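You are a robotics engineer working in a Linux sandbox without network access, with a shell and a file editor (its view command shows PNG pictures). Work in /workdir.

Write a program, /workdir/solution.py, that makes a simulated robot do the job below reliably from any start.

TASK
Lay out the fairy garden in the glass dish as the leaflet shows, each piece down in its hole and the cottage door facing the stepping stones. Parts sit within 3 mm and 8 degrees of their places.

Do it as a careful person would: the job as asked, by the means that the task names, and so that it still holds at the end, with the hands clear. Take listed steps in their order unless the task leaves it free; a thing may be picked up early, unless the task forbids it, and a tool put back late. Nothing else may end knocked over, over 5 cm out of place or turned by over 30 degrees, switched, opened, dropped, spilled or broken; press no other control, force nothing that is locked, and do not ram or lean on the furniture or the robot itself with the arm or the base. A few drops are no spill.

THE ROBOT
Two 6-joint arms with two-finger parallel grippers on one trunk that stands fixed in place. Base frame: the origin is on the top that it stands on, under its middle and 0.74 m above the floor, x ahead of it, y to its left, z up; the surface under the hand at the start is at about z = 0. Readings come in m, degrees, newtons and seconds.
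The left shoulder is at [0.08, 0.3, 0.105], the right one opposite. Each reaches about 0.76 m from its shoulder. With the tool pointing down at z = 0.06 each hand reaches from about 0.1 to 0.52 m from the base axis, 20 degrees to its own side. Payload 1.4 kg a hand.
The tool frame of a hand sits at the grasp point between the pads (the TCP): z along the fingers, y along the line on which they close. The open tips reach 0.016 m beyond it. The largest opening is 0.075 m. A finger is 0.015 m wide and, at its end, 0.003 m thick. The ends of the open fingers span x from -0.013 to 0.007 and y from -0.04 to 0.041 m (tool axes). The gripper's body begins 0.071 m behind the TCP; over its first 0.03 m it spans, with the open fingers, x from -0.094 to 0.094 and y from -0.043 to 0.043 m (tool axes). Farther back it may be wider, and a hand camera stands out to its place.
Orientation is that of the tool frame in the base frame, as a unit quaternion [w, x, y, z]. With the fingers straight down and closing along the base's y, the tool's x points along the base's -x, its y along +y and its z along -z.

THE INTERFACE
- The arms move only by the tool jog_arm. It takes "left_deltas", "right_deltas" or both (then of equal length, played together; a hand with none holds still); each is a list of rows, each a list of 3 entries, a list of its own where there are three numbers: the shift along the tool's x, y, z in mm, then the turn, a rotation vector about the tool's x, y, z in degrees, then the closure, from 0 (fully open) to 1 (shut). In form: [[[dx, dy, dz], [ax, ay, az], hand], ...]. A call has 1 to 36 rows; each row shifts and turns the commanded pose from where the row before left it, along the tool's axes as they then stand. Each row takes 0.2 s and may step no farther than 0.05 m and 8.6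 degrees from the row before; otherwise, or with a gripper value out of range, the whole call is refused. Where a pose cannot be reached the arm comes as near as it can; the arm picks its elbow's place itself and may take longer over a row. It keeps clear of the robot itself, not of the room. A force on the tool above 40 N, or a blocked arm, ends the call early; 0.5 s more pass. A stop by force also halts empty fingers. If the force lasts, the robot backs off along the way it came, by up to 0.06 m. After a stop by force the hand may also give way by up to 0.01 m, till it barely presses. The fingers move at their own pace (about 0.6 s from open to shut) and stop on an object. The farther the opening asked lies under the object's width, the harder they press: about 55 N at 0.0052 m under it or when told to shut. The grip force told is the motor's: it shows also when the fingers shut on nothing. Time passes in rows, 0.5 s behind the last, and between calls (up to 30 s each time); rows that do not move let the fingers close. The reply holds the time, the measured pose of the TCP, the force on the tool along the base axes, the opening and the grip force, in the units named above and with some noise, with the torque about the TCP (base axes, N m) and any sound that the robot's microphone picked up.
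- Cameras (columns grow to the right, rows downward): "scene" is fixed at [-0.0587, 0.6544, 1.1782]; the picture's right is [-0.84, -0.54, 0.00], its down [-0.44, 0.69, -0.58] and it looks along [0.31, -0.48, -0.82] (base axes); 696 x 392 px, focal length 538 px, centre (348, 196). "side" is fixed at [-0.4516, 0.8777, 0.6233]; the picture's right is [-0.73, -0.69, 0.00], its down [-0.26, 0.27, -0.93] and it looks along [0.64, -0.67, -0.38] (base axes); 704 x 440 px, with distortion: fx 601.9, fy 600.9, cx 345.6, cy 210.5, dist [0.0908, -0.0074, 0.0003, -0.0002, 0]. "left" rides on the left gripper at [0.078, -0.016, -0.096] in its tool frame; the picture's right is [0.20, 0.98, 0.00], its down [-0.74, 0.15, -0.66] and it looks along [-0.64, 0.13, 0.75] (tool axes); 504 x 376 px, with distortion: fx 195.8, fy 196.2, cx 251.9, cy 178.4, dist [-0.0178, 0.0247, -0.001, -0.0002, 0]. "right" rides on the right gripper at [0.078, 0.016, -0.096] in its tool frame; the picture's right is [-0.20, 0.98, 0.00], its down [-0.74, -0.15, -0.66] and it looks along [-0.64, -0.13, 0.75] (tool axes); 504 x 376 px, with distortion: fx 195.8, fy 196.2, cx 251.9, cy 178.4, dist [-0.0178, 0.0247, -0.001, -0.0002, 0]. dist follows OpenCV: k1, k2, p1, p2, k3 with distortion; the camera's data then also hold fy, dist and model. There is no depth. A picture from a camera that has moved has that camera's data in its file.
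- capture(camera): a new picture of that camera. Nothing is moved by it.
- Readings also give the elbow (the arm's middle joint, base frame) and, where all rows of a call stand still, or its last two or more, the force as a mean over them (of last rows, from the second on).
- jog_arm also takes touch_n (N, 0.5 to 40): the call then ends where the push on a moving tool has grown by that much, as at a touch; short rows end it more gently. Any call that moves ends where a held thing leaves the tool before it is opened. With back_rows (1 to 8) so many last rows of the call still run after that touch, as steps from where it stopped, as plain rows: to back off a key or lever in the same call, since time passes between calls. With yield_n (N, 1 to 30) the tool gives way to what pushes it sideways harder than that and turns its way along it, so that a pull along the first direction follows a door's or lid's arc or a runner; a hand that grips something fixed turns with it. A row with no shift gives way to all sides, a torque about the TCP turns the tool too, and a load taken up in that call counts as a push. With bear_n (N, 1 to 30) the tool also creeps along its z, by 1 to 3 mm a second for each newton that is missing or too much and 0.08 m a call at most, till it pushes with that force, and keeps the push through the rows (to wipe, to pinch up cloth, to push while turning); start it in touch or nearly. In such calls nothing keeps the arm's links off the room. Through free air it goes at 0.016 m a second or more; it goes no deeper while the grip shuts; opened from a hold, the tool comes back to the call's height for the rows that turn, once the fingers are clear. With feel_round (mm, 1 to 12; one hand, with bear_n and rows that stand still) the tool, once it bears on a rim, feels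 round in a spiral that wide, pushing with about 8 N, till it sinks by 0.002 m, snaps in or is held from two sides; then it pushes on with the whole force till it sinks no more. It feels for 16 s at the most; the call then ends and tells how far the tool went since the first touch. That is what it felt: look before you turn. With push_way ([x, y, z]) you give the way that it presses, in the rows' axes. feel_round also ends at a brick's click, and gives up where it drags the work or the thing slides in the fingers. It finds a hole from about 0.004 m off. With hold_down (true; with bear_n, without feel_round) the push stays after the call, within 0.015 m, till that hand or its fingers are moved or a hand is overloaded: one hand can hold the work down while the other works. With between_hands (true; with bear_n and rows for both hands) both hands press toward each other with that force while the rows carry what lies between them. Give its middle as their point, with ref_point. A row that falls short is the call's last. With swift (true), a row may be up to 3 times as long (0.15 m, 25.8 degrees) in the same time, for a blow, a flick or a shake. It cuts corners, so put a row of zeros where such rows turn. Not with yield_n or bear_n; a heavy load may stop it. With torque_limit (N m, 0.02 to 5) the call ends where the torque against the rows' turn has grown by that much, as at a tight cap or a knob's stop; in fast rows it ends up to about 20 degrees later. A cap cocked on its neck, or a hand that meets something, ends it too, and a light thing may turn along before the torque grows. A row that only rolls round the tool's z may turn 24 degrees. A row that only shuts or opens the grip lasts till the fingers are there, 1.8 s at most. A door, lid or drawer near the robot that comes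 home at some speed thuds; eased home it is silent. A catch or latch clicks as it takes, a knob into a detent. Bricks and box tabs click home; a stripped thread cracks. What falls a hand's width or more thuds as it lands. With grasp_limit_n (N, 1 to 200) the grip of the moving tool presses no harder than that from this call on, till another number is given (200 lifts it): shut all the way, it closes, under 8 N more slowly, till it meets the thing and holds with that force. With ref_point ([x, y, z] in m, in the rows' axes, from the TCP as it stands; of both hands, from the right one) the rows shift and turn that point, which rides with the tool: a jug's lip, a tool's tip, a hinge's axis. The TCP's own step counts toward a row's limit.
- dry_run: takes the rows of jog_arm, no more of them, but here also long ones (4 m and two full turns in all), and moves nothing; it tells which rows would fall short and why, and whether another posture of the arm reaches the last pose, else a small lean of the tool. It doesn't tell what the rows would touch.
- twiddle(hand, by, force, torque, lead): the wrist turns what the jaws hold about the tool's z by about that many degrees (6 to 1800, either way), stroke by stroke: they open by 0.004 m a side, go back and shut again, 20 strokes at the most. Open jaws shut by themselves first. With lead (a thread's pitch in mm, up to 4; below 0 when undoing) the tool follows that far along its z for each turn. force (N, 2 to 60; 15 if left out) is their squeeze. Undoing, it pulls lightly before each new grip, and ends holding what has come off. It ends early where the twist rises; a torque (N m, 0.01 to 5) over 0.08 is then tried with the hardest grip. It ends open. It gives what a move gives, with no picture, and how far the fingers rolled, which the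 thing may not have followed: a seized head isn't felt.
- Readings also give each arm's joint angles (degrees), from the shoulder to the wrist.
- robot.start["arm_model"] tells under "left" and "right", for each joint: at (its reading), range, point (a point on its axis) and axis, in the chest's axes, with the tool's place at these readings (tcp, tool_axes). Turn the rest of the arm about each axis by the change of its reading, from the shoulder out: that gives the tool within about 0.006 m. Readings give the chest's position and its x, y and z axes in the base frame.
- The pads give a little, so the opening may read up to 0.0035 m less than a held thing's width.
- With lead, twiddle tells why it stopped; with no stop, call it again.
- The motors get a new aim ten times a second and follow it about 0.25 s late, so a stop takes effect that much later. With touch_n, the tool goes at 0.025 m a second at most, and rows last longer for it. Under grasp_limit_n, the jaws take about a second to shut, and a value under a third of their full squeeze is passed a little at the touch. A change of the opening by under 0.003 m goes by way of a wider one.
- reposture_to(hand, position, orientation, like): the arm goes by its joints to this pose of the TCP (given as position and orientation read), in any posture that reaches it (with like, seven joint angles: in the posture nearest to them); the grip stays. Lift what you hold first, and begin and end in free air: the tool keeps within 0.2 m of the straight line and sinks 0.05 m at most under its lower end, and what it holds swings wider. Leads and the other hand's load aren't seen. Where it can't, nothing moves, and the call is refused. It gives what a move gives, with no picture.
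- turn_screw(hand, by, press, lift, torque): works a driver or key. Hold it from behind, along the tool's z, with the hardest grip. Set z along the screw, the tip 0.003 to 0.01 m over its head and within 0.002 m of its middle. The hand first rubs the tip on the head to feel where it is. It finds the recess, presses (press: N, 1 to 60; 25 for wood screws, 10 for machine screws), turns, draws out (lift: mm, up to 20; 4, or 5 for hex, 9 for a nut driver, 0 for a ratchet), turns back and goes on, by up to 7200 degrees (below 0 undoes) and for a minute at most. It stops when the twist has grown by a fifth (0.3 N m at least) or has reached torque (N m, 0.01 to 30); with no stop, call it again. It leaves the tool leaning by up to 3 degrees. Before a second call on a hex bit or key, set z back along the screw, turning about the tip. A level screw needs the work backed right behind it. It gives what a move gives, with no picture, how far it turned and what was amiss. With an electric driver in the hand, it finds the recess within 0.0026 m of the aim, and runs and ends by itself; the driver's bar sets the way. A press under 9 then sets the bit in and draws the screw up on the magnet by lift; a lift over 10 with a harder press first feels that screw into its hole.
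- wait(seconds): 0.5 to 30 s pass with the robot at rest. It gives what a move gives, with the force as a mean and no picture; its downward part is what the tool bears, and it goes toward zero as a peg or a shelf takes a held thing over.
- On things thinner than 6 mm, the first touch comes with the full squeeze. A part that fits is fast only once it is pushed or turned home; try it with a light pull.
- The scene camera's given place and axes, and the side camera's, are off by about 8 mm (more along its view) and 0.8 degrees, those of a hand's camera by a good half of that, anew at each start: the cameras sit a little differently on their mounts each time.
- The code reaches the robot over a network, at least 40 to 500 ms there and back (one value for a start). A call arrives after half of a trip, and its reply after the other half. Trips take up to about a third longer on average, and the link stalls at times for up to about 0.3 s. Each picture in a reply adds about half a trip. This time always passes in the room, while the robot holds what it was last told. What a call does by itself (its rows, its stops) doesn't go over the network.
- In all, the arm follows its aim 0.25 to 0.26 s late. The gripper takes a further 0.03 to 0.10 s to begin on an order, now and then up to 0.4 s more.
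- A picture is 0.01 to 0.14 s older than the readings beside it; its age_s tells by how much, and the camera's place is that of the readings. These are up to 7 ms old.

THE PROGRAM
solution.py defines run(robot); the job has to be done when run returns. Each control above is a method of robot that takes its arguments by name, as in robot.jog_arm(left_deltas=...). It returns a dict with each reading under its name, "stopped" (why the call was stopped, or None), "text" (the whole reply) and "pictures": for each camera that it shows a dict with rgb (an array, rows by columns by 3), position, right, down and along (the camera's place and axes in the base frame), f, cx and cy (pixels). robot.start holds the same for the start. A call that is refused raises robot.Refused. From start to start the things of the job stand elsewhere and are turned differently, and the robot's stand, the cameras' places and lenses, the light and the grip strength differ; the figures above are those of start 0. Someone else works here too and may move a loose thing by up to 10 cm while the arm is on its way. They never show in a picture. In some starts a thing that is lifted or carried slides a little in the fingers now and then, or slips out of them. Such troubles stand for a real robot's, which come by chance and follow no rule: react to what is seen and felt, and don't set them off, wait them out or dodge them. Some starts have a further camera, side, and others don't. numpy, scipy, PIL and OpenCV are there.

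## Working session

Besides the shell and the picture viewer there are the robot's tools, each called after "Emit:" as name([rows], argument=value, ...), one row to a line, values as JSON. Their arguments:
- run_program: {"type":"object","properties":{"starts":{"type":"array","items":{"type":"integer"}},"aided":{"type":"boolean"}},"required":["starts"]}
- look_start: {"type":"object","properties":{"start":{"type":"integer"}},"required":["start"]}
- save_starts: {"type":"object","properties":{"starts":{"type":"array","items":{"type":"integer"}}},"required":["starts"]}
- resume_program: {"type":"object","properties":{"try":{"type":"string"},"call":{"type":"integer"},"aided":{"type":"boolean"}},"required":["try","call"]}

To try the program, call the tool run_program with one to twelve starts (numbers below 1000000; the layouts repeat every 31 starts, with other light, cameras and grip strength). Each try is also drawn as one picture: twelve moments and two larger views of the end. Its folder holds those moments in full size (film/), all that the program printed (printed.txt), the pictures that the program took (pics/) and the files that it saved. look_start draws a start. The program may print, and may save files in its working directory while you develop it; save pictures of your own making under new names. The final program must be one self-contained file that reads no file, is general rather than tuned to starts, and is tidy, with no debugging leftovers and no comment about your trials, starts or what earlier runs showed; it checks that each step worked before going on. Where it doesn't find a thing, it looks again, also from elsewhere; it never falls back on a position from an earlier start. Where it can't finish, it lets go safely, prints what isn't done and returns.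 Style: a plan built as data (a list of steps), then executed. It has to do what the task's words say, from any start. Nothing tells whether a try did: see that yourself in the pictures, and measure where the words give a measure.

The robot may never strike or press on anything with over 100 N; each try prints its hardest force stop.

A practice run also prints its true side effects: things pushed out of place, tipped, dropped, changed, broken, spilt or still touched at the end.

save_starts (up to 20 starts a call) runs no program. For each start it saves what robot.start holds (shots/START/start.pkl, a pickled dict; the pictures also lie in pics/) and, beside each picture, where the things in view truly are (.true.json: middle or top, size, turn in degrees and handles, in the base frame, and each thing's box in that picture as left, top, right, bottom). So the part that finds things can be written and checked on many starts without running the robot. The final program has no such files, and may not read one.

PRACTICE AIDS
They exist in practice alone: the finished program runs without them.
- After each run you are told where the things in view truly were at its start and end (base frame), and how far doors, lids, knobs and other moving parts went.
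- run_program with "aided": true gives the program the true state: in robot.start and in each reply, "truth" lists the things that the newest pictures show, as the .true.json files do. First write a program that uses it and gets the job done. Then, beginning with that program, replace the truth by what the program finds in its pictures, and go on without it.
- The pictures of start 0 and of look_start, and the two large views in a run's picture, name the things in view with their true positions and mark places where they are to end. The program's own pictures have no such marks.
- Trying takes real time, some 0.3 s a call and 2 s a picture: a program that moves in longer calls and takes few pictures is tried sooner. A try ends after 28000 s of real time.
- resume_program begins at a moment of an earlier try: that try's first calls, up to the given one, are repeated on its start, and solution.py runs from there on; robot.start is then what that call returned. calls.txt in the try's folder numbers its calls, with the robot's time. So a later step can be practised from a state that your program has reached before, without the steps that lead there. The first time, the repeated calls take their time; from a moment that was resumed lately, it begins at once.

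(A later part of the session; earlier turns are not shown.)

```bash
cd /workdir; cat src/p5_world.py src/p6_hand.py
```

```text
# ----------------------------------------------------------------------------- the world

CELL = 4 * MM
TABLE = np.stack(np.meshgrid(np.arange(-0.08, 0.72, CELL), np.arange(-0.8, 1.02, CELL), [0], indexing="ij"), -1)[:, :, 0]
IN_REACH = (TABLE[..., X] > -0.03) & (length(abs(TABLE[..., :2]) - SHOULDER["left"][:2]) < 0.72)
FOUND = 0.25
Verdict = namedtuple("Verdict", "score evidence pose")


class Thing(Frame):
    """A thing on the table. It is `known` while its place is, and `seat` names its hole once it is in."""

    def __init__(self, belief, name):
        super().__init__(belief, None, np.eye(4), np.zeros(6))
        self.name, self.kind, self.shape = name, KINDS[name], KINDS[name].shape
        self.known, self.seat = False, None

    @property
    def centre(self):
        return apply(self.pose, self.shape.centre[None])[0]

    @property
    def tilt(self):
        return np.arccos(np.clip(self.pose[Z, Z], -1, 1))

    def gap(self, points):
        """About how far each point lies outside the thing."""
        local = apply(inverse(self.pose), points)
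        return np.min([(local @ solid.planes[:, :3].T + solid.planes[:, 3]).max(1) for solid in self.shape.solids], 0)

    def slack(self, pose):
        """How far a resting pose that was guessed from a mosaic may be off."""
        across = 4 + 40 * self.shape.radius
        if pose[Z, Z] < 0.99:
            return spread(8, 10, across, 1)
        return spread(0.05, 7 if self.kind.yaws else 0, across, 0.1)

    def put(self, pose, deviations, parent=None):
        self.parent, self.local, self.prior, self.known = parent, pose, deviations, True
        self.loosen(deviations, keep=0)


class World:
    """All that the robot knows of the table, and how it learns more from pictures."""

    def __init__(self, names):
        self.belief = Belief()
        self.dish, self.holder = Thing(self.belief, "dish"), Thing(self.belief, "holder")
        self.leaflets = [Thing(self.belief, "leaflet") for _ in range(2)]
        self.pieces = [Thing(self.belief, name) for name in sorted(names, key=list(KINDS).index)]
        self.things = [self.dish, self.holder, *self.leaflets, *self.pieces]
        self.clutter = np.zeros(TABLE.shape[:2], bool)

    def others(self, thing):
        return [other for other in self.things if other.known and other is not thing]

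    def blockers(self, picture, thing, pose):
        """The things that may hide a thing at that pose."""
        sight = apply(pose, thing.shape.centre[None])[0] - picture.eye
        near = []
        for other in self.others(thing):
            offset = other.centre - picture.eye
            aside = offset - sight * np.clip(offset @ sight / (sight @ sight), 0, 1)
            if length(aside) < other.shape.radius + thing.shape.radius:
                near.append((other.shape, other.pose))
        return near

    def support(self, points, thing):
        """Height of the surface on which a piece would stand at these points."""
        height = np.zeros(points.shape[:-1])
        for base in (self.holder, self.dish):
            if base.known and thing in self.pieces:
                size = base.shape.corners.max(0)
                height[(abs(apply(inverse(base.pose), points))[..., :2] < size[:2]).all(-1)] = size[Z]
        return height

    def observe(self, picture, thing, least=FOUND):
        """Look for a thing where it is believed to be, and learn from it if it shows."""
        picture.refresh()
        jacobian, doubt = self.belief.relation(thing, picture.camera)
        fit = picture.match(thing.shape, thing.pose, doubt, self.blockers(picture, thing, thing.pose))
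        if fit is None or fit.shown < 0.2:
            return None
        if fit.score >= least:
            self.belief.correct(jacobian, *tempered(fit, picture, thing.shape))
        return fit.score

    def views(self, pictures, thing, pose):
        """The pictures that should show a thing at that pose, the best first."""
        points = apply(pose, thing.shape.spots.point[::3])
        rated = []
        for picture in pictures:
            size = picture.scale(origin(pose))
            if size * thing.shape.radius > 5 and size > 280 and picture.sees(points).any():
                share = picture.sees(points, self.blockers(picture, thing, pose)).mean()
                rated += [(size * share ** 2, picture)] * int(share > 0.35)
        return [picture for _, picture in sorted(rated, key=lambda pair: -pair[0])]

    @staticmethod
    def mosaic(pictures, paint, heights):
        """A map of the table: how much of a paint the pictures show at these heights."""
        points = (TABLE + np.multiply.outer(heights, UP)).astype(np.float32)
        total, weights = 0.0, 0.02
        for picture in pictures:
            pixels = picture.project(points)
            weight = picture.sample(picture.clear, pixels) * np.minimum(picture.scale(points) / 600, 1) ** 3
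            total = total + weight * picture.sample(picture.paint(paint), pixels) / 100
            weights = weights + weight
        return (total / weights).astype(np.float32)

    def guesses(self, pictures, thing, rest):
        """Where a mosaic suggests the thing, resting that way: a list of poses for each spot."""
        paint, height, size = thing.kind.mark
        rest = raised(rest, -apply(rest, thing.shape.corners)[:, Z].min())
        mark = apply(rest, UP[None] * height * MM)[0]
        floor = self.support(TABLE, thing)
        mosaic = self.mosaic(pictures, paint, floor + mark[Z])
        for other in self.others(thing):
            if other.name == "leaflet" or other.kind.mark[0] == paint:
                cv2.fillConvexPoly(mosaic, cv2.convexHull(cell_of(apply(other.pose, other.shape.corners))[:, ::-1].copy()), 0)
        if np.isscalar(size):
            inner, outer = (cv2.GaussianBlur(mosaic, (0, 0), k * size * MM / CELL) for k in (0.55, 1.3))
            merit, facing = inner - outer, 0 * mosaic
            yaws = np.arange(0, 360, 20) if rest[Z, Z] < 0.99 else np.arange(0, 360 / len(thing.kind.yaws), 18) if thing.kind.yaws else [0]
        else:
            angles = np.arange(-90, 90, 5) if len(size) == 2 else np.arange(-20, 21, 4)
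            merits = np.array([cv2.filter2D(mosaic, -1, stencil(size, angle), borderType=cv2.BORDER_CONSTANT) for angle in angles])
            merit, facing, yaws = merits.max(0), angles[merits.argmax(0)], [0, 180][:len(size)]
        peaks = np.argwhere((merit == cv2.dilate(merit, np.ones((7, 7)))) & (merit > max(0.03, 0.3 * merit[IN_REACH].max())) & IN_REACH)
        peaks = sorted(map(tuple, peaks), key=lambda peak: -merit[peak])[:10 if paint == "light" else 4]
        return [shift(TABLE[peak] + floor[peak] * UP) @ turn(Z, (facing[peak] + np.array(yaws)) * DEG)
                @ shift(mark * (-1, -1, 0)) @ rest for peak in peaks]

    def weigh(self, pictures, thing, poses):
        """The best of the poses at one spot, and how well the pictures agree on it."""
        views = self.views(pictures, thing, poses[0])[:4]
        if not views:
            return Verdict(0.0, 0.0, poses[0])
        blockers = [self.blockers(view, thing, poses[0]) for view in views]
        doubts = [self.belief.relation(view.camera, self.dish if self.dish.known else None, origin(poses[0]))[1] for view in views]
        slack = np.diag(thing.slack(poses[0]) ** 2)

        def promise(pose):
            return sum(max([merit for merit, _ in view.scan(thing.shape, pose, doubt + slack, hiding)], default=0)
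                       for view, doubt, hiding in list(zip(views, doubts, blockers))[:2])

        results = []
        for pose in sorted(poses, key=promise)[-3:] if len(poses) > 3 else poses:
            scores, left = [], slack
            for view, doubt, hiding in zip(views, doubts, blockers):
                fit = view.match(thing.shape, pose, doubt + left, hiding)
                scores.append(fit[:2] if fit else (0.0, 0.0))
                if fit and fit.score > FOUND:
                    information, pull = tempered(fit, view, thing.shape)
                    gain = left @ np.linalg.inv(np.eye(6) + information @ (doubt + left))
                    pose, left = nudged(pose, gain @ pull), left - gain @ information @ left
            results.append(Verdict(*np.mean(sorted(scores)[-3:], 0) * (1 - 0.3 / len(views) ** 2), pose))
        return max(results, key=lambda verdict: verdict.evidence)

    def find(self, pictures, thing, fallen=False):
        """Search the pictures for a thing, wherever it may be."""
        thing.known = False
        for picture in pictures:
            picture.refresh()
        rests = [turn(X, x * DEG) @ turn(Y, y * DEG) for x, y in ((0, 0), *(thing.kind.tips if fallen else ()))]
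        found = [self.weigh(pictures, thing, poses) for rest in rests for poses in self.guesses(pictures, thing, rest)]
        found = [verdict for verdict in found if verdict.score >= FOUND
                 and not self.taken(thing, verdict.pose) and self.steady(thing, verdict.pose)]
        log("find", thing.name, [(round(float(s), 2), round(float(e), 2), *(origin(p) * 1000).round().astype(int).tolist(), int(np.arccos(min(p[2, 2], 1)) / DEG)) for s, e, p in sorted(found, key=lambda r: -r[0])[:4]])  # DEV
        if not found:
            return False

        # The spot is the likeliest one near where the thing was; a thing mostly stands upright.
        def centre(verdict):
            return apply(verdict.pose, thing.shape.centre[None])[0]

        last = thing.centre if thing.prior.any() else self.dish.centre
        best = max(found, key=lambda verdict: verdict.score - 0.2 * length(centre(verdict) - last))
        there = [verdict for verdict in found if length(centre(verdict) - centre(best)) < 0.03]
        pose = max(there, key=lambda verdict: verdict.evidence * (1.15 if verdict.pose[Z, Z] > 0.999 else 1)).pose
        thing.put(pose, thing.slack(pose))
        self.study(pictures, thing)
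        return True

    def taken(self, thing, pose):
        """Whether another piece already stands there."""
        centre = apply(pose, thing.shape.centre[None])[0]
        return thing in self.pieces and any(length(other.centre - centre) < 0.5 * (other.shape.radius + thing.shape.radius)
                                            for other in self.others(thing) if other in self.pieces)

    def steady(self, thing, pose):
        """Whether a thing could rest like that, by itself or leaning on another."""
        corners = apply(pose, thing.shape.corners)
        feet = corners[corners[:, Z] < corners[:, Z].min() + 5 * MM, :2].astype(np.float32)
        centre = apply(pose, thing.shape.centre[None])[0, :2]
        return (cv2.pointPolygonTest(cv2.convexHull(feet / MM), tuple(centre / MM), True) > -1.5
                or any(other.gap(corners).min() < 5 * MM for other in self.others(thing)))

    def study(self, pictures, thing):
        return [self.observe(picture, thing) for picture in self.views(pictures, thing, thing.pose)[:10]]

    def find_fence(self, pictures, fence):
        """Look for a fence in the holder's slots."""
        for slot in HOLDER_SLOTS if self.holder.known else ():
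            if not self.taken(fence, self.holder.pose @ slot):
                fence.put(slot, spread(2, 1.5, 0.8, 0.2), self.holder)
                if max(filter(None, self.study(pictures, fence)), default=0) >= FOUND:
                    return True
        fence.known = False
        return False

    def take_stock(self, pictures):
        """Find everything that is not known."""
        for fallen in (False, True):
            for thing in self.things:
                if thing.known or fallen and not thing.kind.tips:
                    continue
                if not (thing.name == "fence" and self.find_fence(pictures, thing)):
                    self.find(pictures, thing, fallen or "toadstool" in thing.name)

    def map_clutter(self, pictures):
        """Note the wooden things that are no part of this job."""
        wood = self.mosaic(pictures, "wood", np.full(TABLE.shape[:2], 22 * MM))
        for thing in self.others(None):
            outline = cv2.convexHull(cell_of(apply(thing.pose, thing.shape.corners))[:, ::-1].copy())
            cv2.fillConvexPoly(wood, outline, 0)
            cv2.polylines(wood, [outline], True, 0, 5)
        solid = cv2.morphologyEx((cv2.GaussianBlur(wood, (0, 0), 2) > 0.35).astype(np.uint8), cv2.MORPH_CLOSE, np.ones((9, 9)))
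        self.clutter = cv2.morphologyEx(solid, cv2.MORPH_OPEN, np.ones((7, 7))) > 0


def cell_of(points, cell=CELL):
    return ((points[..., :2] - TABLE[0, 0, :2]) / cell).round().astype(np.int32)


@lru_cache(maxsize=None)
def stencil(size, angle):
    """A filter for a rectangle with these half sides, or for the foot of a sheet that wide."""
    reach = np.arange(-60, 61) * CELL
    x, y, _ = apply(turn(Z, -angle * DEG), grid(reach, reach, [0])).T.reshape(3, len(reach), -1) / MM
    if len(size) == 2:
        outside = np.maximum(abs(x) - size[0], abs(y) - size[1])
    else:
        outside = np.where(x < 60, np.maximum(-x, abs(y) - size[0]), np.inf)
    inner, border = outside < 0, (outside > 0) & (outside < 30)
    return (inner / inner.sum() - border / border.sum()).astype(np.float32)


def tempered(fit, picture, shape):
    """A fit's information, less what blur and the model's own faults take from it."""
    centre = apply(fit.pose, shape.centre[None])[0]
    sight, scale = centre - picture.eye, picture.scale(centre)
    rough = 1 + (shape.radius / 0.16) ** 6
    size = shape.radius * scale / rough
    noise = block_diag(np.eye(3) * (0.4 / size) ** 2,
                       np.eye(3) * (0.2 * rough / scale) ** 2 + np.outer(sight, sight) * (0.25 / size) ** 2)
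    shrink = np.linalg.inv(np.eye(6) + fit.information @ noise)
    return shrink @ fit.information, shrink @ fit.pull
# ----------------------------------------------------------------------------- obstacles

class Terrain:
    """The height of whatever stands on the table, widened by a series of margins."""

    CELL = 2 * MM
    MARGINS = (1, 2, 4, 7, 10, 14)  # in cells
    CLUTTER_HEIGHT = 0.128
    WALL = 0.68

    def __init__(self, world, without=None):
        heights = np.kron(world.clutter * np.float32(self.CLUTTER_HEIGHT), np.ones((2, 2), np.float32))
        x, y = np.indices(heights.shape) * self.CELL + TABLE[0, 0, :2, None, None]
        heights[np.hypot(x - 0.06, abs(y) - 0.3) < 0.045] = 0.1
        heights[np.hypot(x, y) < 0.05] = 0.09
        heights[(np.hypot(x + 0.02, y) < 0.04) | (x > self.WALL)] = 1
        for thing in world.others(without):
            for solid in thing.shape.solids:
                self.stamp(heights, solid, thing.pose, x, y)
        kernels = [cv2.getStructuringElement(form, (3, 3)) for form in (cv2.MORPH_RECT, cv2.MORPH_CROSS)]
        maps = []
        for margin in range(1, self.MARGINS[-1] + 1):
            heights = cv2.dilate(heights, kernels[margin % 2])
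            maps += [heights] * (margin in self.MARGINS)
        self.maps = np.stack(maps, -1)

    def stamp(self, heights, solid, pose, x, y):
        cells = cell_of(apply(pose, solid.corners), self.CELL)
        area = tuple(slice(max(low, 0), max(high + 1, 0)) for low, high in zip(cells.min(0), cells.max(0)))
        a, b, c, d = (solid.planes @ inverse(pose)).T
        c = np.where(abs(c) < 1e-6, 1e-6, c)
        limits = (0.5 * MM - a * x[area][..., None] - b * y[area][..., None] - d) / c
        top, bottom = limits[..., c > 0].min(-1), limits[..., c < 0].max(-1)
        heights[area] = np.where(top > bottom, np.maximum(heights[area], top), heights[area])

    def room(self, points, bulk):
        """How many margins a cloud of points clears; bulky points (1, 2) need wider ones."""
        cells = np.clip(cell_of(points, self.CELL), 0, np.array(self.maps.shape[:2]) - 1)
        headroom = np.array([0.5, 4, 9])[bulk] * MM
        free = self.maps[cells[..., 0], cells[..., 1]] < (points[..., Z] - headroom)[..., None]
        return (free.sum(-1) - bulk).min(-1)


@lru_cache
def gripper_cloud(side, opening):
    """Points on the outside of a gripper and its camera, and the bulk of each."""
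    levels = np.r_[16:-12:-4, -14:-67:-10]
    front, back, inner, outer = (np.interp(-levels, -FINGER[:, 0], column) for column in FINGER.T[1:])
    fingers = np.vstack([np.c_[x, sign * (y + opening / 2), levels] for sign in (1, -1)
                         for x in (front + 1, (front + back) / 2, back) for y in (inner, outer)])
    half = max(50, opening / 2 + 26)
    body = grid(np.linspace(-94, 6, 5), np.linspace(-half, half, 6), [-68, -110])
    wrist = np.vstack([ring(radius, z, x=-44, count=10) for radius, z in ((38, -135), (52, -166), (52, -200))])
    camera = grid([35, 62, 94], np.array([0, 32]) * (-1 if side == "left" else 1), [-82, -112])
    points = np.vstack([fingers, body, wrist, camera])
    return points * MM, np.digitize(-points[:, Z], (12, 60))


# ---------------------------------------------------------------------------------- hands

class Setback(Exception):
    """A part of a step did not work; the step may be tried again."""


CAMERA_MOUNT = np.array([[0.20220, -0.73864, -0.64306, 0.0781], [0.97934, 0.15251, 0.13277, -0.016],
                         [0.0, -0.65662, 0.75422, -0.0967], [0, 0, 0, 1]])
WIDE_OPEN = 75 * MM


def camera_pose(data):
    pose = shift(data["position"])
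    pose[:3, :3] = Rotation.from_matrix(np.array([data["right"], data["down"], data["along"]]).T).as_matrix()
    return pose


class Hand:
    """One arm. It tracks the pose it was last told (`aim`) and closes the loop on its readings."""

    ROW_SHIFT, ROW_TURN, ROWS = 40 * MM, 8 * DEG, 36
    STICKING = np.array([0.3, 0.3, 0.3, 0.3, 0.3, 0.4]) * DEG

    def __init__(self, robot, world, side):
        self.robot, self.world, self.side = robot, world, side
        self.mirror = 1 if side == "left" else -1
        self.mount = np.diag([1, self.mirror, 1, 1]) @ CAMERA_MOUNT @ np.diag([self.mirror, 1, 1, 1])
        self.tool = Tool(world.belief, side)
        self.camera = Frame(world.belief, self.tool, self.mount, spread(0.3, 0.3, 3.7, 4.3))
        self.load = None
        self.read(robot.start)
        self.aim, self.opening = self.joints, self.width

    @property
    def pose(self):
        self.tool.assume(self.joints)
        return self.tool.pose

    def read(self, reply):
        pose = shift(np.array(reply[self.side + "_position"]) - SHOULDER[self.side])
        pose[:3, :3] = Rotation.from_quat(np.roll(reply[self.side + "_orientation"], -1)).as_matrix()
        self.joints = joint_angles(pose)
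        self.width = reply[self.side + "_gripper_width"]
        self.force = np.array(reply[self.side + "_contact_force"])
        self.tool.assume(self.joints)

    def look(self):
        data = self.robot.capture(camera=self.side)["pictures"][self.side]
        self.joints = joint_angles(shift(-SHOULDER[self.side]) @ camera_pose(data) @ inverse(self.mount))
        return Picture(data, self.camera, self.joints, fingers_shape(round(self.width / MM)))

    def see_fingers(self, picture):
        """Learn from the fingers' outline how the camera sits on the hand."""
        picture.refresh()
        jacobian, doubt = self.world.belief.relation(self.tool, self.camera)
        fit = picture.match(picture.fingers, self.tool.pose, doubt)
        if fit and fit.score > 0.45:
            self.world.belief.correct(jacobian, *tempered(fit, picture, picture.fingers))

    # --- commands

    def rows(self, waypoints):
        """Rows that take the joints through the waypoints, and the joints after each row."""
        path = [self.aim]
        for goal in waypoints:
            for count in itertools.count(1):
                joints = np.linspace(path[-1], goal, count + 1)
                poses = link_poses(joints)[-1]
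                steps = change(poses[:-1], poses[1:])
                if length(steps[:, 3:]).max() < self.ROW_SHIFT and length(steps[:, :3]).max() < self.ROW_TURN:
                    break
            path += list(joints[1:])
        poses = link_poses(np.array(path))[-1]
        steps = change(np.eye(4), inverse(poses[:-1]) @ poses[1:])
        closure = float(np.clip(1 - self.opening / WIDE_OPEN, 0, 1))
        return [[(step[3:] / MM).tolist(), (step[:3] / DEG).tolist(), closure] for step in steps], path[1:]

    def drive(self, *waypoints, **options):
        if not np.isfinite(waypoints).all():
            raise Setback("a pose is out of reach")
        rows, path = self.rows(np.clip(waypoints, JOINT_LOW + 0.3 * DEG, JOINT_HIGH - 0.3 * DEG))
        for first in range(0, len(rows), self.ROWS):
            batch = slice(first, first + self.ROWS)
            reply = self.robot.jog_arm(**{self.side + "_deltas": rows[batch]}, **options)
            self.read(reply)
            self.aim = path[batch][-1]
            if reply["stopped"] or abs(self.aim - self.joints).max() > 8 * DEG:
                log("STOPPED", reply["stopped"], (self.aim - self.joints) / DEG, reply["text"][:600])  # DEV
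                self.regain()
                raise Setback(f"the {self.side} arm was stopped: {reply['stopped'] or 'it fell short'}")

    def regain(self):
        """After a stop, make the pose that the arm has the pose that it is told."""
        pose = shift(SHOULDER[self.side]) @ link_poses(self.joints)[-1]
        self.aim = self.joints
        try:
            orientation = np.roll(Rotation.from_matrix(pose[:3, :3]).as_quat(), 1)
            self.read(self.robot.reposture_to(hand=self.side, position=origin(pose).tolist(),
                                              orientation=orientation.tolist()))
        except self.robot.Refused as refusal:
            print(f"The {self.side} arm stays as it stopped: {refusal}")

    def jaws(self, opening):
        if abs(min(opening, WIDE_OPEN) - self.opening) > 0.5 * MM:
            self.opening = min(opening, WIDE_OPEN)
            self.drive(self.aim)

    # --- long moves

    def room(self, joints, terrain, opening=None, laden=True):
        """How many of the terrain's margins the hand clears at these joints; 0 or less if it can't be there."""
        opening = self.width if opening is None else opening
        points, bulk = gripper_cloud(self.side, round(opening / MM))
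        if self.load and laden:
            corners = apply(self.load.local, self.load.shape.edges.point[::4])
            points, bulk = np.vstack([points, corners]), np.r_[bulk, np.ones(len(corners), int)]
        room = np.zeros(len(joints), int)
        possible = joint_room(joints) > 2 * DEG
        if possible.any():
            links = link_poses(joints[possible])
            own = apply(links[-1], points[::3])
            clear = np.ones(len(own), bool)
            shoulder, elbow = origin(links[1]), origin(links[2])
            for start, end, radius in ((shoulder * 0 - 0.1 * UP, shoulder, 0.058), (shoulder, elbow, 0.045)):
                axis, offset = (end - start)[:, None], own - start[:, None]
                part = np.clip((offset * axis).sum(-1) / (axis * axis).sum(-1), 0, 1)
                clear &= length(offset - part[..., None] * axis).min(1) > radius
            room[possible] = clear * terrain.room(apply(self.tool.pose_at(joints[possible]), points), bulk)
        return room

    def stance(self, swing, radius, height, tilt, roll=0, lean=0):
        """Joints for a pose given round the shoulder, in degrees and metres; outwards is positive."""
        pose = (turn(Z, self.mirror * swing * DEG) @ shift((radius, 0, height - SHOULDER[self.side][Z]))
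                @ turn(Y, -tilt * DEG) @ turn(X, lean * DEG) @ turn(Z, self.mirror * roll * DEG) @ turn(Y, np.pi))
        return joint_angles(pose)

    def aloft(self, joints, height, radius=None):
        """Joints above a pose, with the hand tipped outwards no more than that height needs."""
        pose = self.tool.pose_at(joints)
        out = (origin(pose) - SHOULDER[self.side]) * (1, 1, 0)
        move = max(height - pose[Z, 3], 0) * UP + (unit(out) * radius - out if radius else 0)
        tips = np.outer(np.arange(0, 70, 4) * DEG, np.cross(unit(out), UP))
        options = self.tool.joints_for(nudged(pose, np.c_[tips, np.tile(move, (len(tips), 1))]))
        options[:, 5] = np.clip(options[:, 5], JOINT_LOW[5] + 4 * DEG, JOINT_HIGH[5] - 4 * DEG)
        return options[np.argmax(joint_room(options) > 3 * DEG)]

    def travel(self, goal, terrain):
        """Go to these joints by the lowest way that keeps well clear of everything."""
        start, end = origin(self.pose), origin(self.tool.pose_at(goal))
        ways = [[goal]] if min(start[Z], end[Z]) > 0.115 or length((end - start)[:2]) < 0.03 else []
        ways += [[self.aloft(self.joints, height, radius), self.aloft(goal, height, radius), goal]
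                 for radius in (None, 0.3) for height in (0.13, 0.155, 0.18, 0.21, 0.25)]
        rated = []
        for way in ways:
            if np.isfinite(way).all():
                joints = np.vstack([np.linspace(a, b, 2 + int(abs(b - a).max() / (2 * DEG)))
                                    for a, b in itertools.pairwise([self.joints, *way])])
                places = origin(link_poses(joints)[-1])
                away = np.minimum(length(places - places[0]), length(places - places[-1]))
                sagging = self.tool.joints_for(raised(self.tool.pose_at(joints), -np.minimum(0.3 * away, 14 * MM)))
                sagging = np.clip(sagging, JOINT_LOW + 2.1 * DEG, JOINT_HIGH - 2.1 * DEG)
                lack = np.minimum(1 + away / 0.03, 4).astype(int) - self.room(sagging, terrain)
                rated.append((lack[away > 5 * MM].max(initial=0), len(rated), way))
                if rated[-1][0] <= 0 and self.can_follow(way):
                    return self.drive(*np.repeat(way, 2, 0)[:-1])
        for lack, _, way in sorted(rated):
            if 0 < lack < 4 and self.can_follow(way):
                log("tight way", lack, _)  # DEV
                return self.drive(*np.repeat(way, 2, 0)[:-1])
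        raise Setback(f"the {self.side} hand finds no free way")

    def can_follow(self, way):
        rows = self.rows(way)[0]
        if len(rows) > self.ROWS:
            poses = link_poses(np.vstack([np.linspace(a, b, 11) for a, b in itertools.pairwise([self.aim, *way])]))[-1]
            steps = change(np.eye(4), inverse(poses[:-1]) @ poses[1:])
            rows = [[(step[3:] / MM).tolist(), (step[:3] / DEG).tolist(), rows[0][2]] for step in steps]
        reply = self.robot.dry_run(**{self.side + "_deltas": rows})
        if f"{self.side} hand would fall short" in reply: log("DRY", reply["text"][:500])  # DEV
        return f"{self.side} hand would fall short" not in reply

    # --- short moves

    def glide(self, goal):
        """Move straight to a pose, by as much as the readings say is missing."""
        start = self.pose
        step = change(start, goal)
        parts = np.linspace(0, 1, 2 + int(length(step[3:]) / (12 * MM)))[1:]
        joints = self.tool.joints_for(nudged(start, np.outer(parts, step)))
        self.drive(*(joints + np.clip(self.aim - self.joints, -2.5 * DEG, 2.5 * DEG)))

    def inch(self, move, point, yaw=0.0, gain=0.8):
        """Shift a point of the hand a little: up and down with the arm, sideways with the wrist.

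        The joints stick until their aim is some way ahead, so the wrist is aimed past its goal.
        """
        aim = self.aim + self.tool.joints_for(raised(self.pose, move[Z])) - self.joints
        twists = (adjoint(shift(-point)) @ self.tool.linkage.twists())[:, 3:6]
        if yaw:
            angles = np.linalg.solve(twists[2:5], np.r_[yaw, move[:2]])
        else:
            angles = np.linalg.solve(twists[3:5, :2], move[:2])
        for k, angle in enumerate(angles, 3):
            if abs(angle) > 0.07 * DEG:
                ahead = max(np.sign(angle) * (self.aim[k] - self.joints[k]), self.STICKING[k])
                aim[k] += self.joints[k] + np.sign(angle) * ahead - self.aim[k] + gain * angle
        self.drive(aim)

    def settle(self, goal, point, across, height, tries=10):
        """Bring a point of the hand to where it is at the goal pose, within these tolerances."""
        for _ in range(tries):
            here, there = apply(self.pose, point[None])[0], apply(goal, point[None])[0]
            miss = there - here
            if length(miss[:2]) < across and abs(miss[Z]) < height:
                break
            if length(miss[:2]) > 4 * MM or length(change(self.pose, goal)[:3]) > 2.5 * DEG:
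                self.glide(raised(goal, max(-0.25 * miss[Z], 0)))
            else:
                self.inch(miss * (1, 1, 0.75 * (abs(miss[Z]) > 0.6 * height)), here)
        log("  settle", _, miss / MM, change(self.pose, goal)[:3] / DEG)  # DEV

    def relax(self):
        """Stop pushing, without moving."""
        self.drive(self.joints + np.clip(self.aim - self.joints, -self.STICKING, self.STICKING))
```

```bash
cd /workdir; cat src/p7_routes.py src/p8_gardener.py src/p9_plan.py; cat dev/build.py dev/devtail.py dev/rec.py dev/ck.py
```

```text
# -------------------------------------------------------------------------------- routes

PAD = np.array([-1, 0, 10]) * MM  # the point of the tool that pinches
TIPS = np.array([(6, 0, 16), (-7.5, 0, 16)]) * MM
PITCHES = np.arange(-140, 141, 5) * DEG
Grasp = namedtuple("Grasp", "cost pose hold width")
Route = namedtuple("Route", "cost hand pose width goal")
# Where a piece is to go: its pose within `base` (None is the table), and how deep it sinks in there.
Goal = namedtuple("Goal", "name base local depth")


def goal_pose(goal):
    return goal.base.pose @ goal.local if goal.base else goal.local


def alike(kind, pose):
    """All poses in which a piece looks the same as in this one."""
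    if kind.yaws:
        return pose @ turn(Z, np.array(kind.yaws) * DEG)
    return pose @ turn(Z, np.arctan2(pose[Z, Y], pose[Z, X]) + np.arange(0, 360, 12) * DEG)


def open_for(width):
    return min(width + 17 * MM, WIDE_OPEN)


def pose_costs(hand, poses, terrain, opening, rise):
    """How awkward each tool pose is, where the hand must also rise that far; infinite if it can't be."""
    flat = poses.reshape(-1, 4, 4)
    costs = np.full(len(flat), np.inf)
    keep = np.flatnonzero((flat[:, Z, Z] < -0.4) & (abs(flat[:, Z, Y]) < 0.3))
    joints, above = (hand.tool.joints_for(raised(flat[keep], height)) for height in (0, rise))
    slack = np.minimum(joint_room(joints), joint_room(above)) / DEG
    usable = (slack > 3) & (np.fmin(joints[:, 2], above[:, 2]) > 32 * DEG)
    keep, joints, slack = keep[usable], joints[usable], slack[usable]
    room = np.clip(hand.room(joints, terrain, opening, laden=False), 0, 4)
    costs[keep] = (np.array([np.inf, 5, 2, 0.6, 0])[room] + (np.arccos(-flat[keep, Z, Z].clip(-1, 1)) / (20 * DEG)) ** 2
                   + 0.15 * np.maximum(10 - slack, 0) + 0.1 * joints[:, 5] ** 2 + np.maximum(1.2 - joints[:, 2], 0))
    return costs.reshape(poses.shape[:-2])


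def grasps(hand, piece, terrain):
    """The best way for a hand to take a piece, for each way of holding it."""
    stands = alike(piece.kind, piece.pose)
    stands = stands[np.argsort(abs(stands[:, Z, Y]))[:2]] if piece.tilt > 12 * DEG and not piece.kind.yaws else stands
    floor = apply(piece.pose, piece.shape.corners)[:, Z].min()
    for height, angle, width in piece.kind.grips:
        for flip in (0, 180) if len(piece.kind.yaws) == 1 else (0,):
            holds = shift(height * MM * UP) @ turn(Z, (angle + flip) * DEG) @ turn(Y, np.pi + PITCHES) @ shift(-PAD)
            poses = stands[:, None] @ holds
            poses = raised(poses, np.maximum(floor + 1.2 * MM - apply(poses, TIPS)[..., Z].min(-1), 0))
            costs = pose_costs(hand, poses, terrain, open_for(width * MM), 30 * MM)
            for k, best in enumerate(costs.argmin(0)):
                if np.isfinite(costs[best, k]):
                    second_choice = 1.5 * (width > 10 * piece.kind.grips[0][2])
                    yield Grasp(costs[best, k] + second_choice, poses[best, k], inverse(stands[best]) @ poses[best, k], width * MM)


def releases(hand, kind, holds, width, goal, terrain):
    """For each hold, the tool poses that leave the piece at its goal, and their costs."""
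    place = goal_pose(goal)
    poses = alike(kind, place)[:, None] @ holds
    rim = place[Z, 3] + goal.depth
    short = np.maximum(rim + 2 * MM - apply(poses, TIPS)[..., Z].min(-1), 0)
    costs = pose_costs(hand, raised(poses, short), terrain, width + 10 * MM, goal.depth + 12 * MM)
    return poses, np.where(short < max(goal.depth - 2 * MM, 1.5 * MM), 1.5 * costs + 0.2 * short / MM, np.inf)


def direct_routes(hands, piece, goals, terrain):
    """The cheapest way to take a piece to each goal in one grasp."""
    best = [Route(np.inf, None, None, None, goal) for goal in goals]
    for hand in hands:
        for width, group in itertools.groupby(grasps(hand, piece, terrain), key=lambda grasp: grasp.width):
            group = Grasp(*map(np.array, zip(*group)))
            for k, goal in enumerate(goals):
                costs = group.cost + releases(hand, piece.kind, group.hold, width, goal, terrain)[1].min(0)
                if costs.min() < best[k].cost:
                    best[k] = Route(costs.min(), hand, group.pose[costs.argmin()], width, goal)
    return best


def stopovers(piece, terrain):
    """Free places on the table where a piece can be stood between two grasps."""
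    spots = grid(np.arange(0.12, 0.45, 0.02), np.arange(-0.45, 0.7, 0.02), [0])
    around = np.vstack([ring(piece.shape.radius * part, 3 * MM, count=10) for part in (0.4, 1)])
    spots = spots[terrain.room(spots[:, None] + around, np.zeros(len(around), int)) >= 4]
    chosen = []
    for wanted in ((0.22, 0, 0), (0.32, 0, 0), (0.14, 0, 0), (0.25, 0.1, 0), (0.25, -0.1, 0), (0.2, 0.16, 0),
                   (0.2, -0.16, 0), (0.32, 0.3, 0), (0.32, -0.3, 0), (0.22, 0.5, 0), piece.centre):
        if len(spots):
            chosen.append(spots[length(spots - wanted).argmin()])
            spots = spots[length(spots - chosen[-1]) > 0.04]
    yaws = np.arange(0, 360 / len(piece.kind.yaws), 45) if piece.kind.yaws else [0]
    return [Goal(None, None, shift(spot) @ turn(Z, yaw * DEG), 0.0) for spot in chosen for yaw in yaws]


Imagined = namedtuple("Imagined", "kind shape pose tilt")


def plan_route(hands, piece, goal, terrain, fixtures=()):
    """The first leg of the best way to a goal: straight there, or to a stopover for a new grasp."""
    regrasp = 7.0
    best, = direct_routes(hands, piece, [goal], terrain)
    if best.cost > regrasp + 1:
        stops = [*fixtures, *(stopovers(piece, terrain) if piece.name != "fence" else ())]
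        for first in sorted(direct_routes(hands, piece, stops, terrain), key=lambda route: route.cost):
            if first.cost + regrasp >= best.cost:
                break
            second, = direct_routes(hands, Imagined(piece.kind, piece.shape, goal_pose(first.goal), 0), [goal], terrain)
            rest = min(second.cost, 40 + 100 * length(origin(goal_pose(first.goal)) - (0.25, 0, 0)))
            best = min(best, first._replace(cost=first.cost + regrasp + rest), key=lambda route: route.cost)
    if not np.isfinite(best.cost):
        raise Setback(f"no hand can take the {piece.name} where it lies")
    return best
# --------------------------------------------------------------------------------- skills

# Stances (swing, radius, height, tilt, roll) high above everything, from which a hand sees its side.
SURVEY = ((0, 0.2, 0.165, 2, 0), (60, 0.2, 0.165, 2, 15), (75, 0.32, 0.21, 17, -15), (40, 0.3, 0.2, 12, 70),
          (30, 0.33, 0.21, 17, 10), (0, 0.33, 0.2, 15, -10), (-35, 0.33, 0.21, 17, 10), (-40, 0.3, 0.2, 12, -70),
          (-70, 0.3, 0.2, 12, -10), (-65, 0.2, 0.165, 2, 15))
PARKED = (25, 0.22, 0.24, 20, 0)


class Gardener:
    def __init__(self, robot, plan):
        self.robot = robot
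        self.world = World([step.piece for step in plan])
        self.hands = [Hand(robot, self.world, side) for side in SHOULDER]
        self.cameras = {name: Frame(self.world.belief, None, camera_pose(data), spread(0.5, 0.5, 7, 7))
                        for name, data in robot.start["pictures"].items() if name not in SHOULDER}

    def terrain(self, without=None):
        return Terrain(self.world, without)

    def overview(self):
        return [Picture(self.robot.capture(camera=name)["pictures"][name], camera) for name, camera in self.cameras.items()]

    def first_look(self):
        for hand in self.hands:
            hand.drive(hand.aloft(hand.joints, 0.17), hand.stance(*PARKED))
        pictures = self.overview()
        for hand in self.hands:
            for stance in SURVEY:
                hand.drive(*[hand.stance(*stance)] * 2)
                pictures.append(hand.look())
                hand.see_fingers(pictures[-1])
            hand.drive(hand.stance(*PARKED))
        self.world.take_stock(pictures)
        self.world.map_clutter(pictures)

    def clear_way(self, hand):
        for other in self.hands:
            parked = other.stance(*PARKED)
            if other is not hand and abs(other.aim - parked).max() > DEG:
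                other.travel(parked, self.terrain())

    @staticmethod
    def above(hand, pose, heights):
        """Joints straight above a pose, at the first of the heights that is within reach."""
        options = hand.tool.joints_for(raised(pose, np.array(heights)))
        return options[np.argmax(np.minimum(joint_room(options), 3 * DEG))]

    def sight(self, hand, piece, across):
        """Look at a loose piece, which may have been shifted by about that many millimetres."""
        tilt = 0 if piece.tilt < 2 * DEG else across
        piece.loosen(spread(tilt, across if piece.kind.yaws else tilt, across, 0))
        before = piece.pose  # DEV
        score = self.world.observe(hand.look(), piece)
        log("  sight", piece.name, score, change(before, piece.pose) / spread(1, 1, 1, 1), versus(piece))  # DEV
        return score is not None and score >= FOUND

    def fetch(self, piece, route):
        hand, hold = route.hand, inverse(piece.pose) @ route.pose
        self.clear_way(hand)
        hand.jaws(open_for(route.width))
        hand.travel(self.above(hand, route.pose, (0.065, 0.05, 0.04, 0.03)), self.terrain())
        if not self.sight(hand, piece, 3):
            raise Setback(f"the {piece.name} is not where it was")
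        hand.settle(raised(piece.pose @ hold, 26 * MM), PAD, 2 * MM, 4 * MM)
        if not self.sight(hand, piece, 1):
            raise Setback(f"the {piece.name} is not where it was")
        hand.settle(raised(piece.pose @ hold, 14 * MM), PAD, 1.5 * MM, 4 * MM)
        hand.settle(piece.pose @ hold, PAD, 0.8 * MM, 1 * MM, 14)
        hand.jaws(0)
        log("  width", hand.width / MM)  # DEV
        self.sight(hand, piece, 1.5)
        piece.attach(hand.tool)
        hand.load = piece
        log("  held", change(inverse(hold), piece.local) / spread(1, 1, 1, 1))  # DEV
        hand.glide(raised(hand.pose, 28 * MM))

    def watch(self, hand, piece, goal):
        """Look at a held piece and at what it is to go into."""
        picture = hand.look()
        before = piece.local  # DEV
        scores = [self.world.observe(picture, thing) for thing in (goal.base, piece) if thing]
        log("  watch", np.array(scores, float), change(before, piece.local) / spread(1, 1, 1, 1), versus(piece, goal.base))  # DEV

    def deliver(self, hand, piece, goal):
        terrain = self.terrain(piece)
        poses, costs = releases(hand, piece.kind, inverse(piece.local)[None], hand.width, goal, terrain)
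        goal = goal._replace(local=goal.local @ inverse(goal_pose(goal)) @ poses[costs.argmin(), 0] @ piece.local)

        def target(height):
            return raised(goal_pose(goal), goal.depth + height) @ inverse(piece.local)

        hand.travel(self.above(hand, target(0), (0.03, 0.022, 0.016, 0.012)), terrain)
        piece.loosen(np.array([1 * DEG, 2 * DEG, 1 * DEG * bool(piece.kind.yaws), 0.3 * MM, 0.3 * MM, 0.3 * MM]))
        self.watch(hand, piece, goal)
        hand.settle(target(6 * MM), origin(piece.local), 1.5 * MM, 2 * MM)
        self.watch(hand, piece, goal)
        pressed = 0.0
        for _ in range(50):
            miss = change(hand.pose @ piece.local, goal_pose(goal))
            height, off = -miss[5] - goal.depth, length(miss[3:5])
            yaw = miss[Z] * (bool(piece.kind.yaws) and abs(miss[Z]) > 0.5 * DEG)
            tips = apply(hand.pose, TIPS)[:, Z].min() - goal_pose(goal)[Z, 3] - goal.depth
            log("   ", miss / spread(1, 1, 1, 1), "h %.1f tips %.1f pressed %.1f" % (height / MM, tips / MM, pressed / MM), hand.force, (hand.aim - hand.joints) / DEG)  # DEV
            if pressed > 14 * MM or (height < -goal.depth + 2 * MM or tips < 1 * MM) and pressed > 4 * MM:
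                break
            if height < -1.5 * MM:
                move, yaw = np.array([0, 0, -2 * MM]), 0
            else:
                down = np.clip(0.5 * height, 1 * MM, 3 * MM) * (off < 0.6 * MM + 0.2 * max(height, 0))
                move = np.r_[miss[3:5], -down]
            level = hand.pose[Z, 3]
            hand.inch(move, origin(piece.pose), yaw, 0.8 if pressed < 2 * MM else 1.5)
            pressed = max(pressed + hand.pose[Z, 3] - level - move[Z], 0)
            if pressed > 3 * MM and _ % 3 == 0 and height > -1.5 * MM:
                self.watch(hand, piece, goal)
        hand.relax()
        hand.jaws(hand.width + 10 * MM)
        hand.load = None
        piece.put(goal.local, spread(1, 1.5 * bool(piece.kind.yaws), 0.8, 1.5), goal.base)
        piece.seat = goal.name
        self.world.dish.shape = dish_shape(frozenset(other.seat for other in self.world.pieces))
        hand.glide(hand.tool.pose_at(self.above(hand, hand.pose, (0.04, 0.03, 0.022, 0.016))))
        log("  placed", self.world.observe(hand.look(), piece), change(goal.local, piece.local) / spread(1, 1, 1, 1), versus(piece, goal.base))  # DEV

    def goal_of(self, step):
        if step.seat in HOLES:
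            x, y, depth = HOLES[step.seat][:3]
            return Goal(step.seat, self.world.dish, shift(np.array([x, y, SOIL - depth]) * MM), depth * MM)
        name, height, depth = MOUNTS[step.seat]
        base = next(piece for piece in self.world.pieces if piece.name == name)
        return Goal(step.seat, base, shift(height * MM * UP), depth * MM)

    def do(self, step):
        goal = self.goal_of(step)
        piece = next(piece for piece in self.world.pieces if piece.name == step.piece and not piece.seat)
        for _ in range(3):
            route = plan_route(self.hands, piece, goal, self.terrain(piece))
            log("ROUTE", step, route.hand.side, "cost %.1f tilt %.0f" % (route.cost, np.arccos(-route.pose[2, 2] * .99999) / DEG), route.goal.name, route.hand.tool.joints_for(route.pose) / DEG)  # DEV
            self.fetch(piece, route)
            self.deliver(route.hand, piece, route.goal)
            if piece.seat:
                return
# ----------------------------------------------------------------------------------- plan

Step = namedtuple("Step", "piece seat")
PLAN = [
    Step("pond", "pond"),
    Step("stone", "door stone"),
    Step("stone", "gate stone"),
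    Step("cottage", "cottage"),
    Step("roof", "cottage top"),
    Step("chimney", "roof peg"),
    Step("yellow toadstool", "right toadstool"),
    Step("red toadstool", "left toadstool"),
    Step("red toadstool", "front toadstool"),
    Step("fern", "left fern"),
    Step("fern", "right fern"),
    Step("moss", "moss"),
    Step("fence", "left fence"),
    Step("fence", "right fence"),
]


def run(robot):
    gardener = Gardener(robot, PLAN)
    gardener.first_look()
    for step in PLAN:
        try:
            gardener.do(step)
        except Setback as setback:
            print(setback)
import glob,sys
s='\n\n'.join(open(f).read() for f in sorted(glob.glob('/workdir/src/p*.py')))
dev=s+'\n\n'+open('/workdir/dev/devtail.py').read()
open('/workdir/tmp/built.py','w').write(dev)
if 'only' not in sys.argv: open('/workdir/solution.py','w').write(''.join(l for l in s.splitlines(True) if '# DEV' not in l) if 'final' in sys.argv else dev)
import sys,time,traceback;sys.path.insert(0,'/workdir/dev')
np.set_printoptions(precision=1,suppress=True,linewidth=200,floatmode='fixed')
cv2.setNumThreads(1)
_R=[None]
_TN={'pond':'toy pond','stone':'stepping stone','cottage':'toy cottage','roof':'cottage roof','chimney':'chimney pot','fern':'button fern','moss':'moss plug','fence':'picket fence','dish':'planting dish','holder':'ornament holder'}
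def log(*a): print(getattr(_R[0],'n',''),*[f'{x:.2f}' if isinstance(x,float) else x for x in a])
def versus(th,base=None):
    tr=getattr(_R[0],'__dict__',{}).get('truth') or []
    def true(t):
        c=[u for u in tr if u['name']==_TN.get(t.name,t.name)]
        return min(c,key=lambda u:length(t.centre-u['centre'])) if c else None
    u=true(th);b=true(base) if base else None
    if not u: return ''
    e=th.centre-u['centre']-((base.centre-b['centre'])*(1,1,0) if b else 0)
    return f"| err {e/MM} tilt {th.tilt/DEG:.0f}/{u['tilt']} foot {u['foot_top_z'][0]}"
_run=run
def run(robot):
    from rec import Rec
    so=sys.stdout;sys.stdout=open('out.txt','w',buffering=1);_R[0]=Rec(robot);t=time.time()
    import shutil;shutil.copy('/workdir/tmp/built.py','used.py')
    try: _run(_R[0])
    except Exception: traceback.print_exc(file=sys.stdout);print('CRASH',file=so)
    print('real',round(time.time()-t),'cpu',round(time.process_time()));sys.stdout=so
import pickle,sys,time
class Rec:
    def __init__(s,robot):
        s._r=robot;s.start=robot.start;s.Refused=robot.Refused;s._f=open('tape.pkl','wb');s.n=0
        pickle.dump(('start',{},dict(robot.start)),s._f)
    def __getattr__(s,name):
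        def call(**kw):
            s.n+=1
            try: r=getattr(s._r,name)(**kw)
            except s.Refused as e:
                pickle.dump((name,kw,'refused '+str(e)),s._f);s._f.flush();raise
            pickle.dump((name,kw,dict(r)),s._f);s._f.flush();s.last=r
            if r.get('truth'): s.truth=r['truth']
            return r
        return call
def tape(run):
    import glob
    d=run if run.startswith('/') else sorted(glob.glob(f'/workdir/runs/*{run}'))[-1]
    with open(d+'/tape.pkl','rb') as f:
        while True:
            try: yield pickle.load(f)
            except Exception: return
class End(BaseException): pass
class Replay:
    class Refused(Exception): pass
    def __init__(s,run,stop=None): s._t=tape(run);s.start=next(s._t)[2];s.n=0;s.stop=stop;s.truth=s.start.get('truth')
    def __getattr__(s,name):
        def call(**kw):
            s.n+=1
            if s.stop and s.n>s.stop: raise End('stop')
            try: n,k,r=next(s._t)
            except StopIteration: raise End('tape over')
            if n!=name: raise End(f'diverged at {s.n}: {name} vs {n}')
            if isinstance(r,str): raise s.Refused(r)
            if r.get('truth'): s.truth=r['truth']
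            s.last=r
            return r
        return call
import sys,types,pickle,os,io,contextlib;sys.path.insert(0,'/workdir/dev')
from rec import *
def checkpoint(run,call):
    """namespace, gardener and locals of the innermost gardener method at that call"""
    m=types.ModuleType('used');sys.modules['used']=m
    exec(compile(open(f'/workdir/runs/{run}/used.py').read(),'used','exec'),m.__dict__)
    f=f'/workdir/tmp/ck_{run}_{call}.pkl'
    if not os.path.exists(f):
        R=Replay(run,call);m._R[0]=R
        try:
            with contextlib.redirect_stdout(io.StringIO()): m._run(R)
        except End as e:
            assert str(e)=='stop',e
            tb=e.__traceback__;L={}
            while tb:
                if type(tb.tb_frame.f_locals.get('self')).__name__=='Gardener': L.update({k:v for k,v in tb.tb_frame.f_locals.items() if k in('self','hand','piece','goal','route')})
                tb=tb.tb_next
        g=L['self'];g.robot=None
        for h in g.hands: h.robot=None
        pickle.dump(L,open(f,'wb'))
    return m,pickle.load(open(f,'rb'))
def live(m,L,robot):
    R=Rec(robot);m._R[0]=R;L['self'].robot=R
    for h in L['self'].hands: h.robot=R
    sys.stdout=open('out.txt','w',buffering=1)
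    return R
if __name__=='__main__':
    for c in sys.argv[2:]: checkpoint(sys.argv[1],int(c))
```

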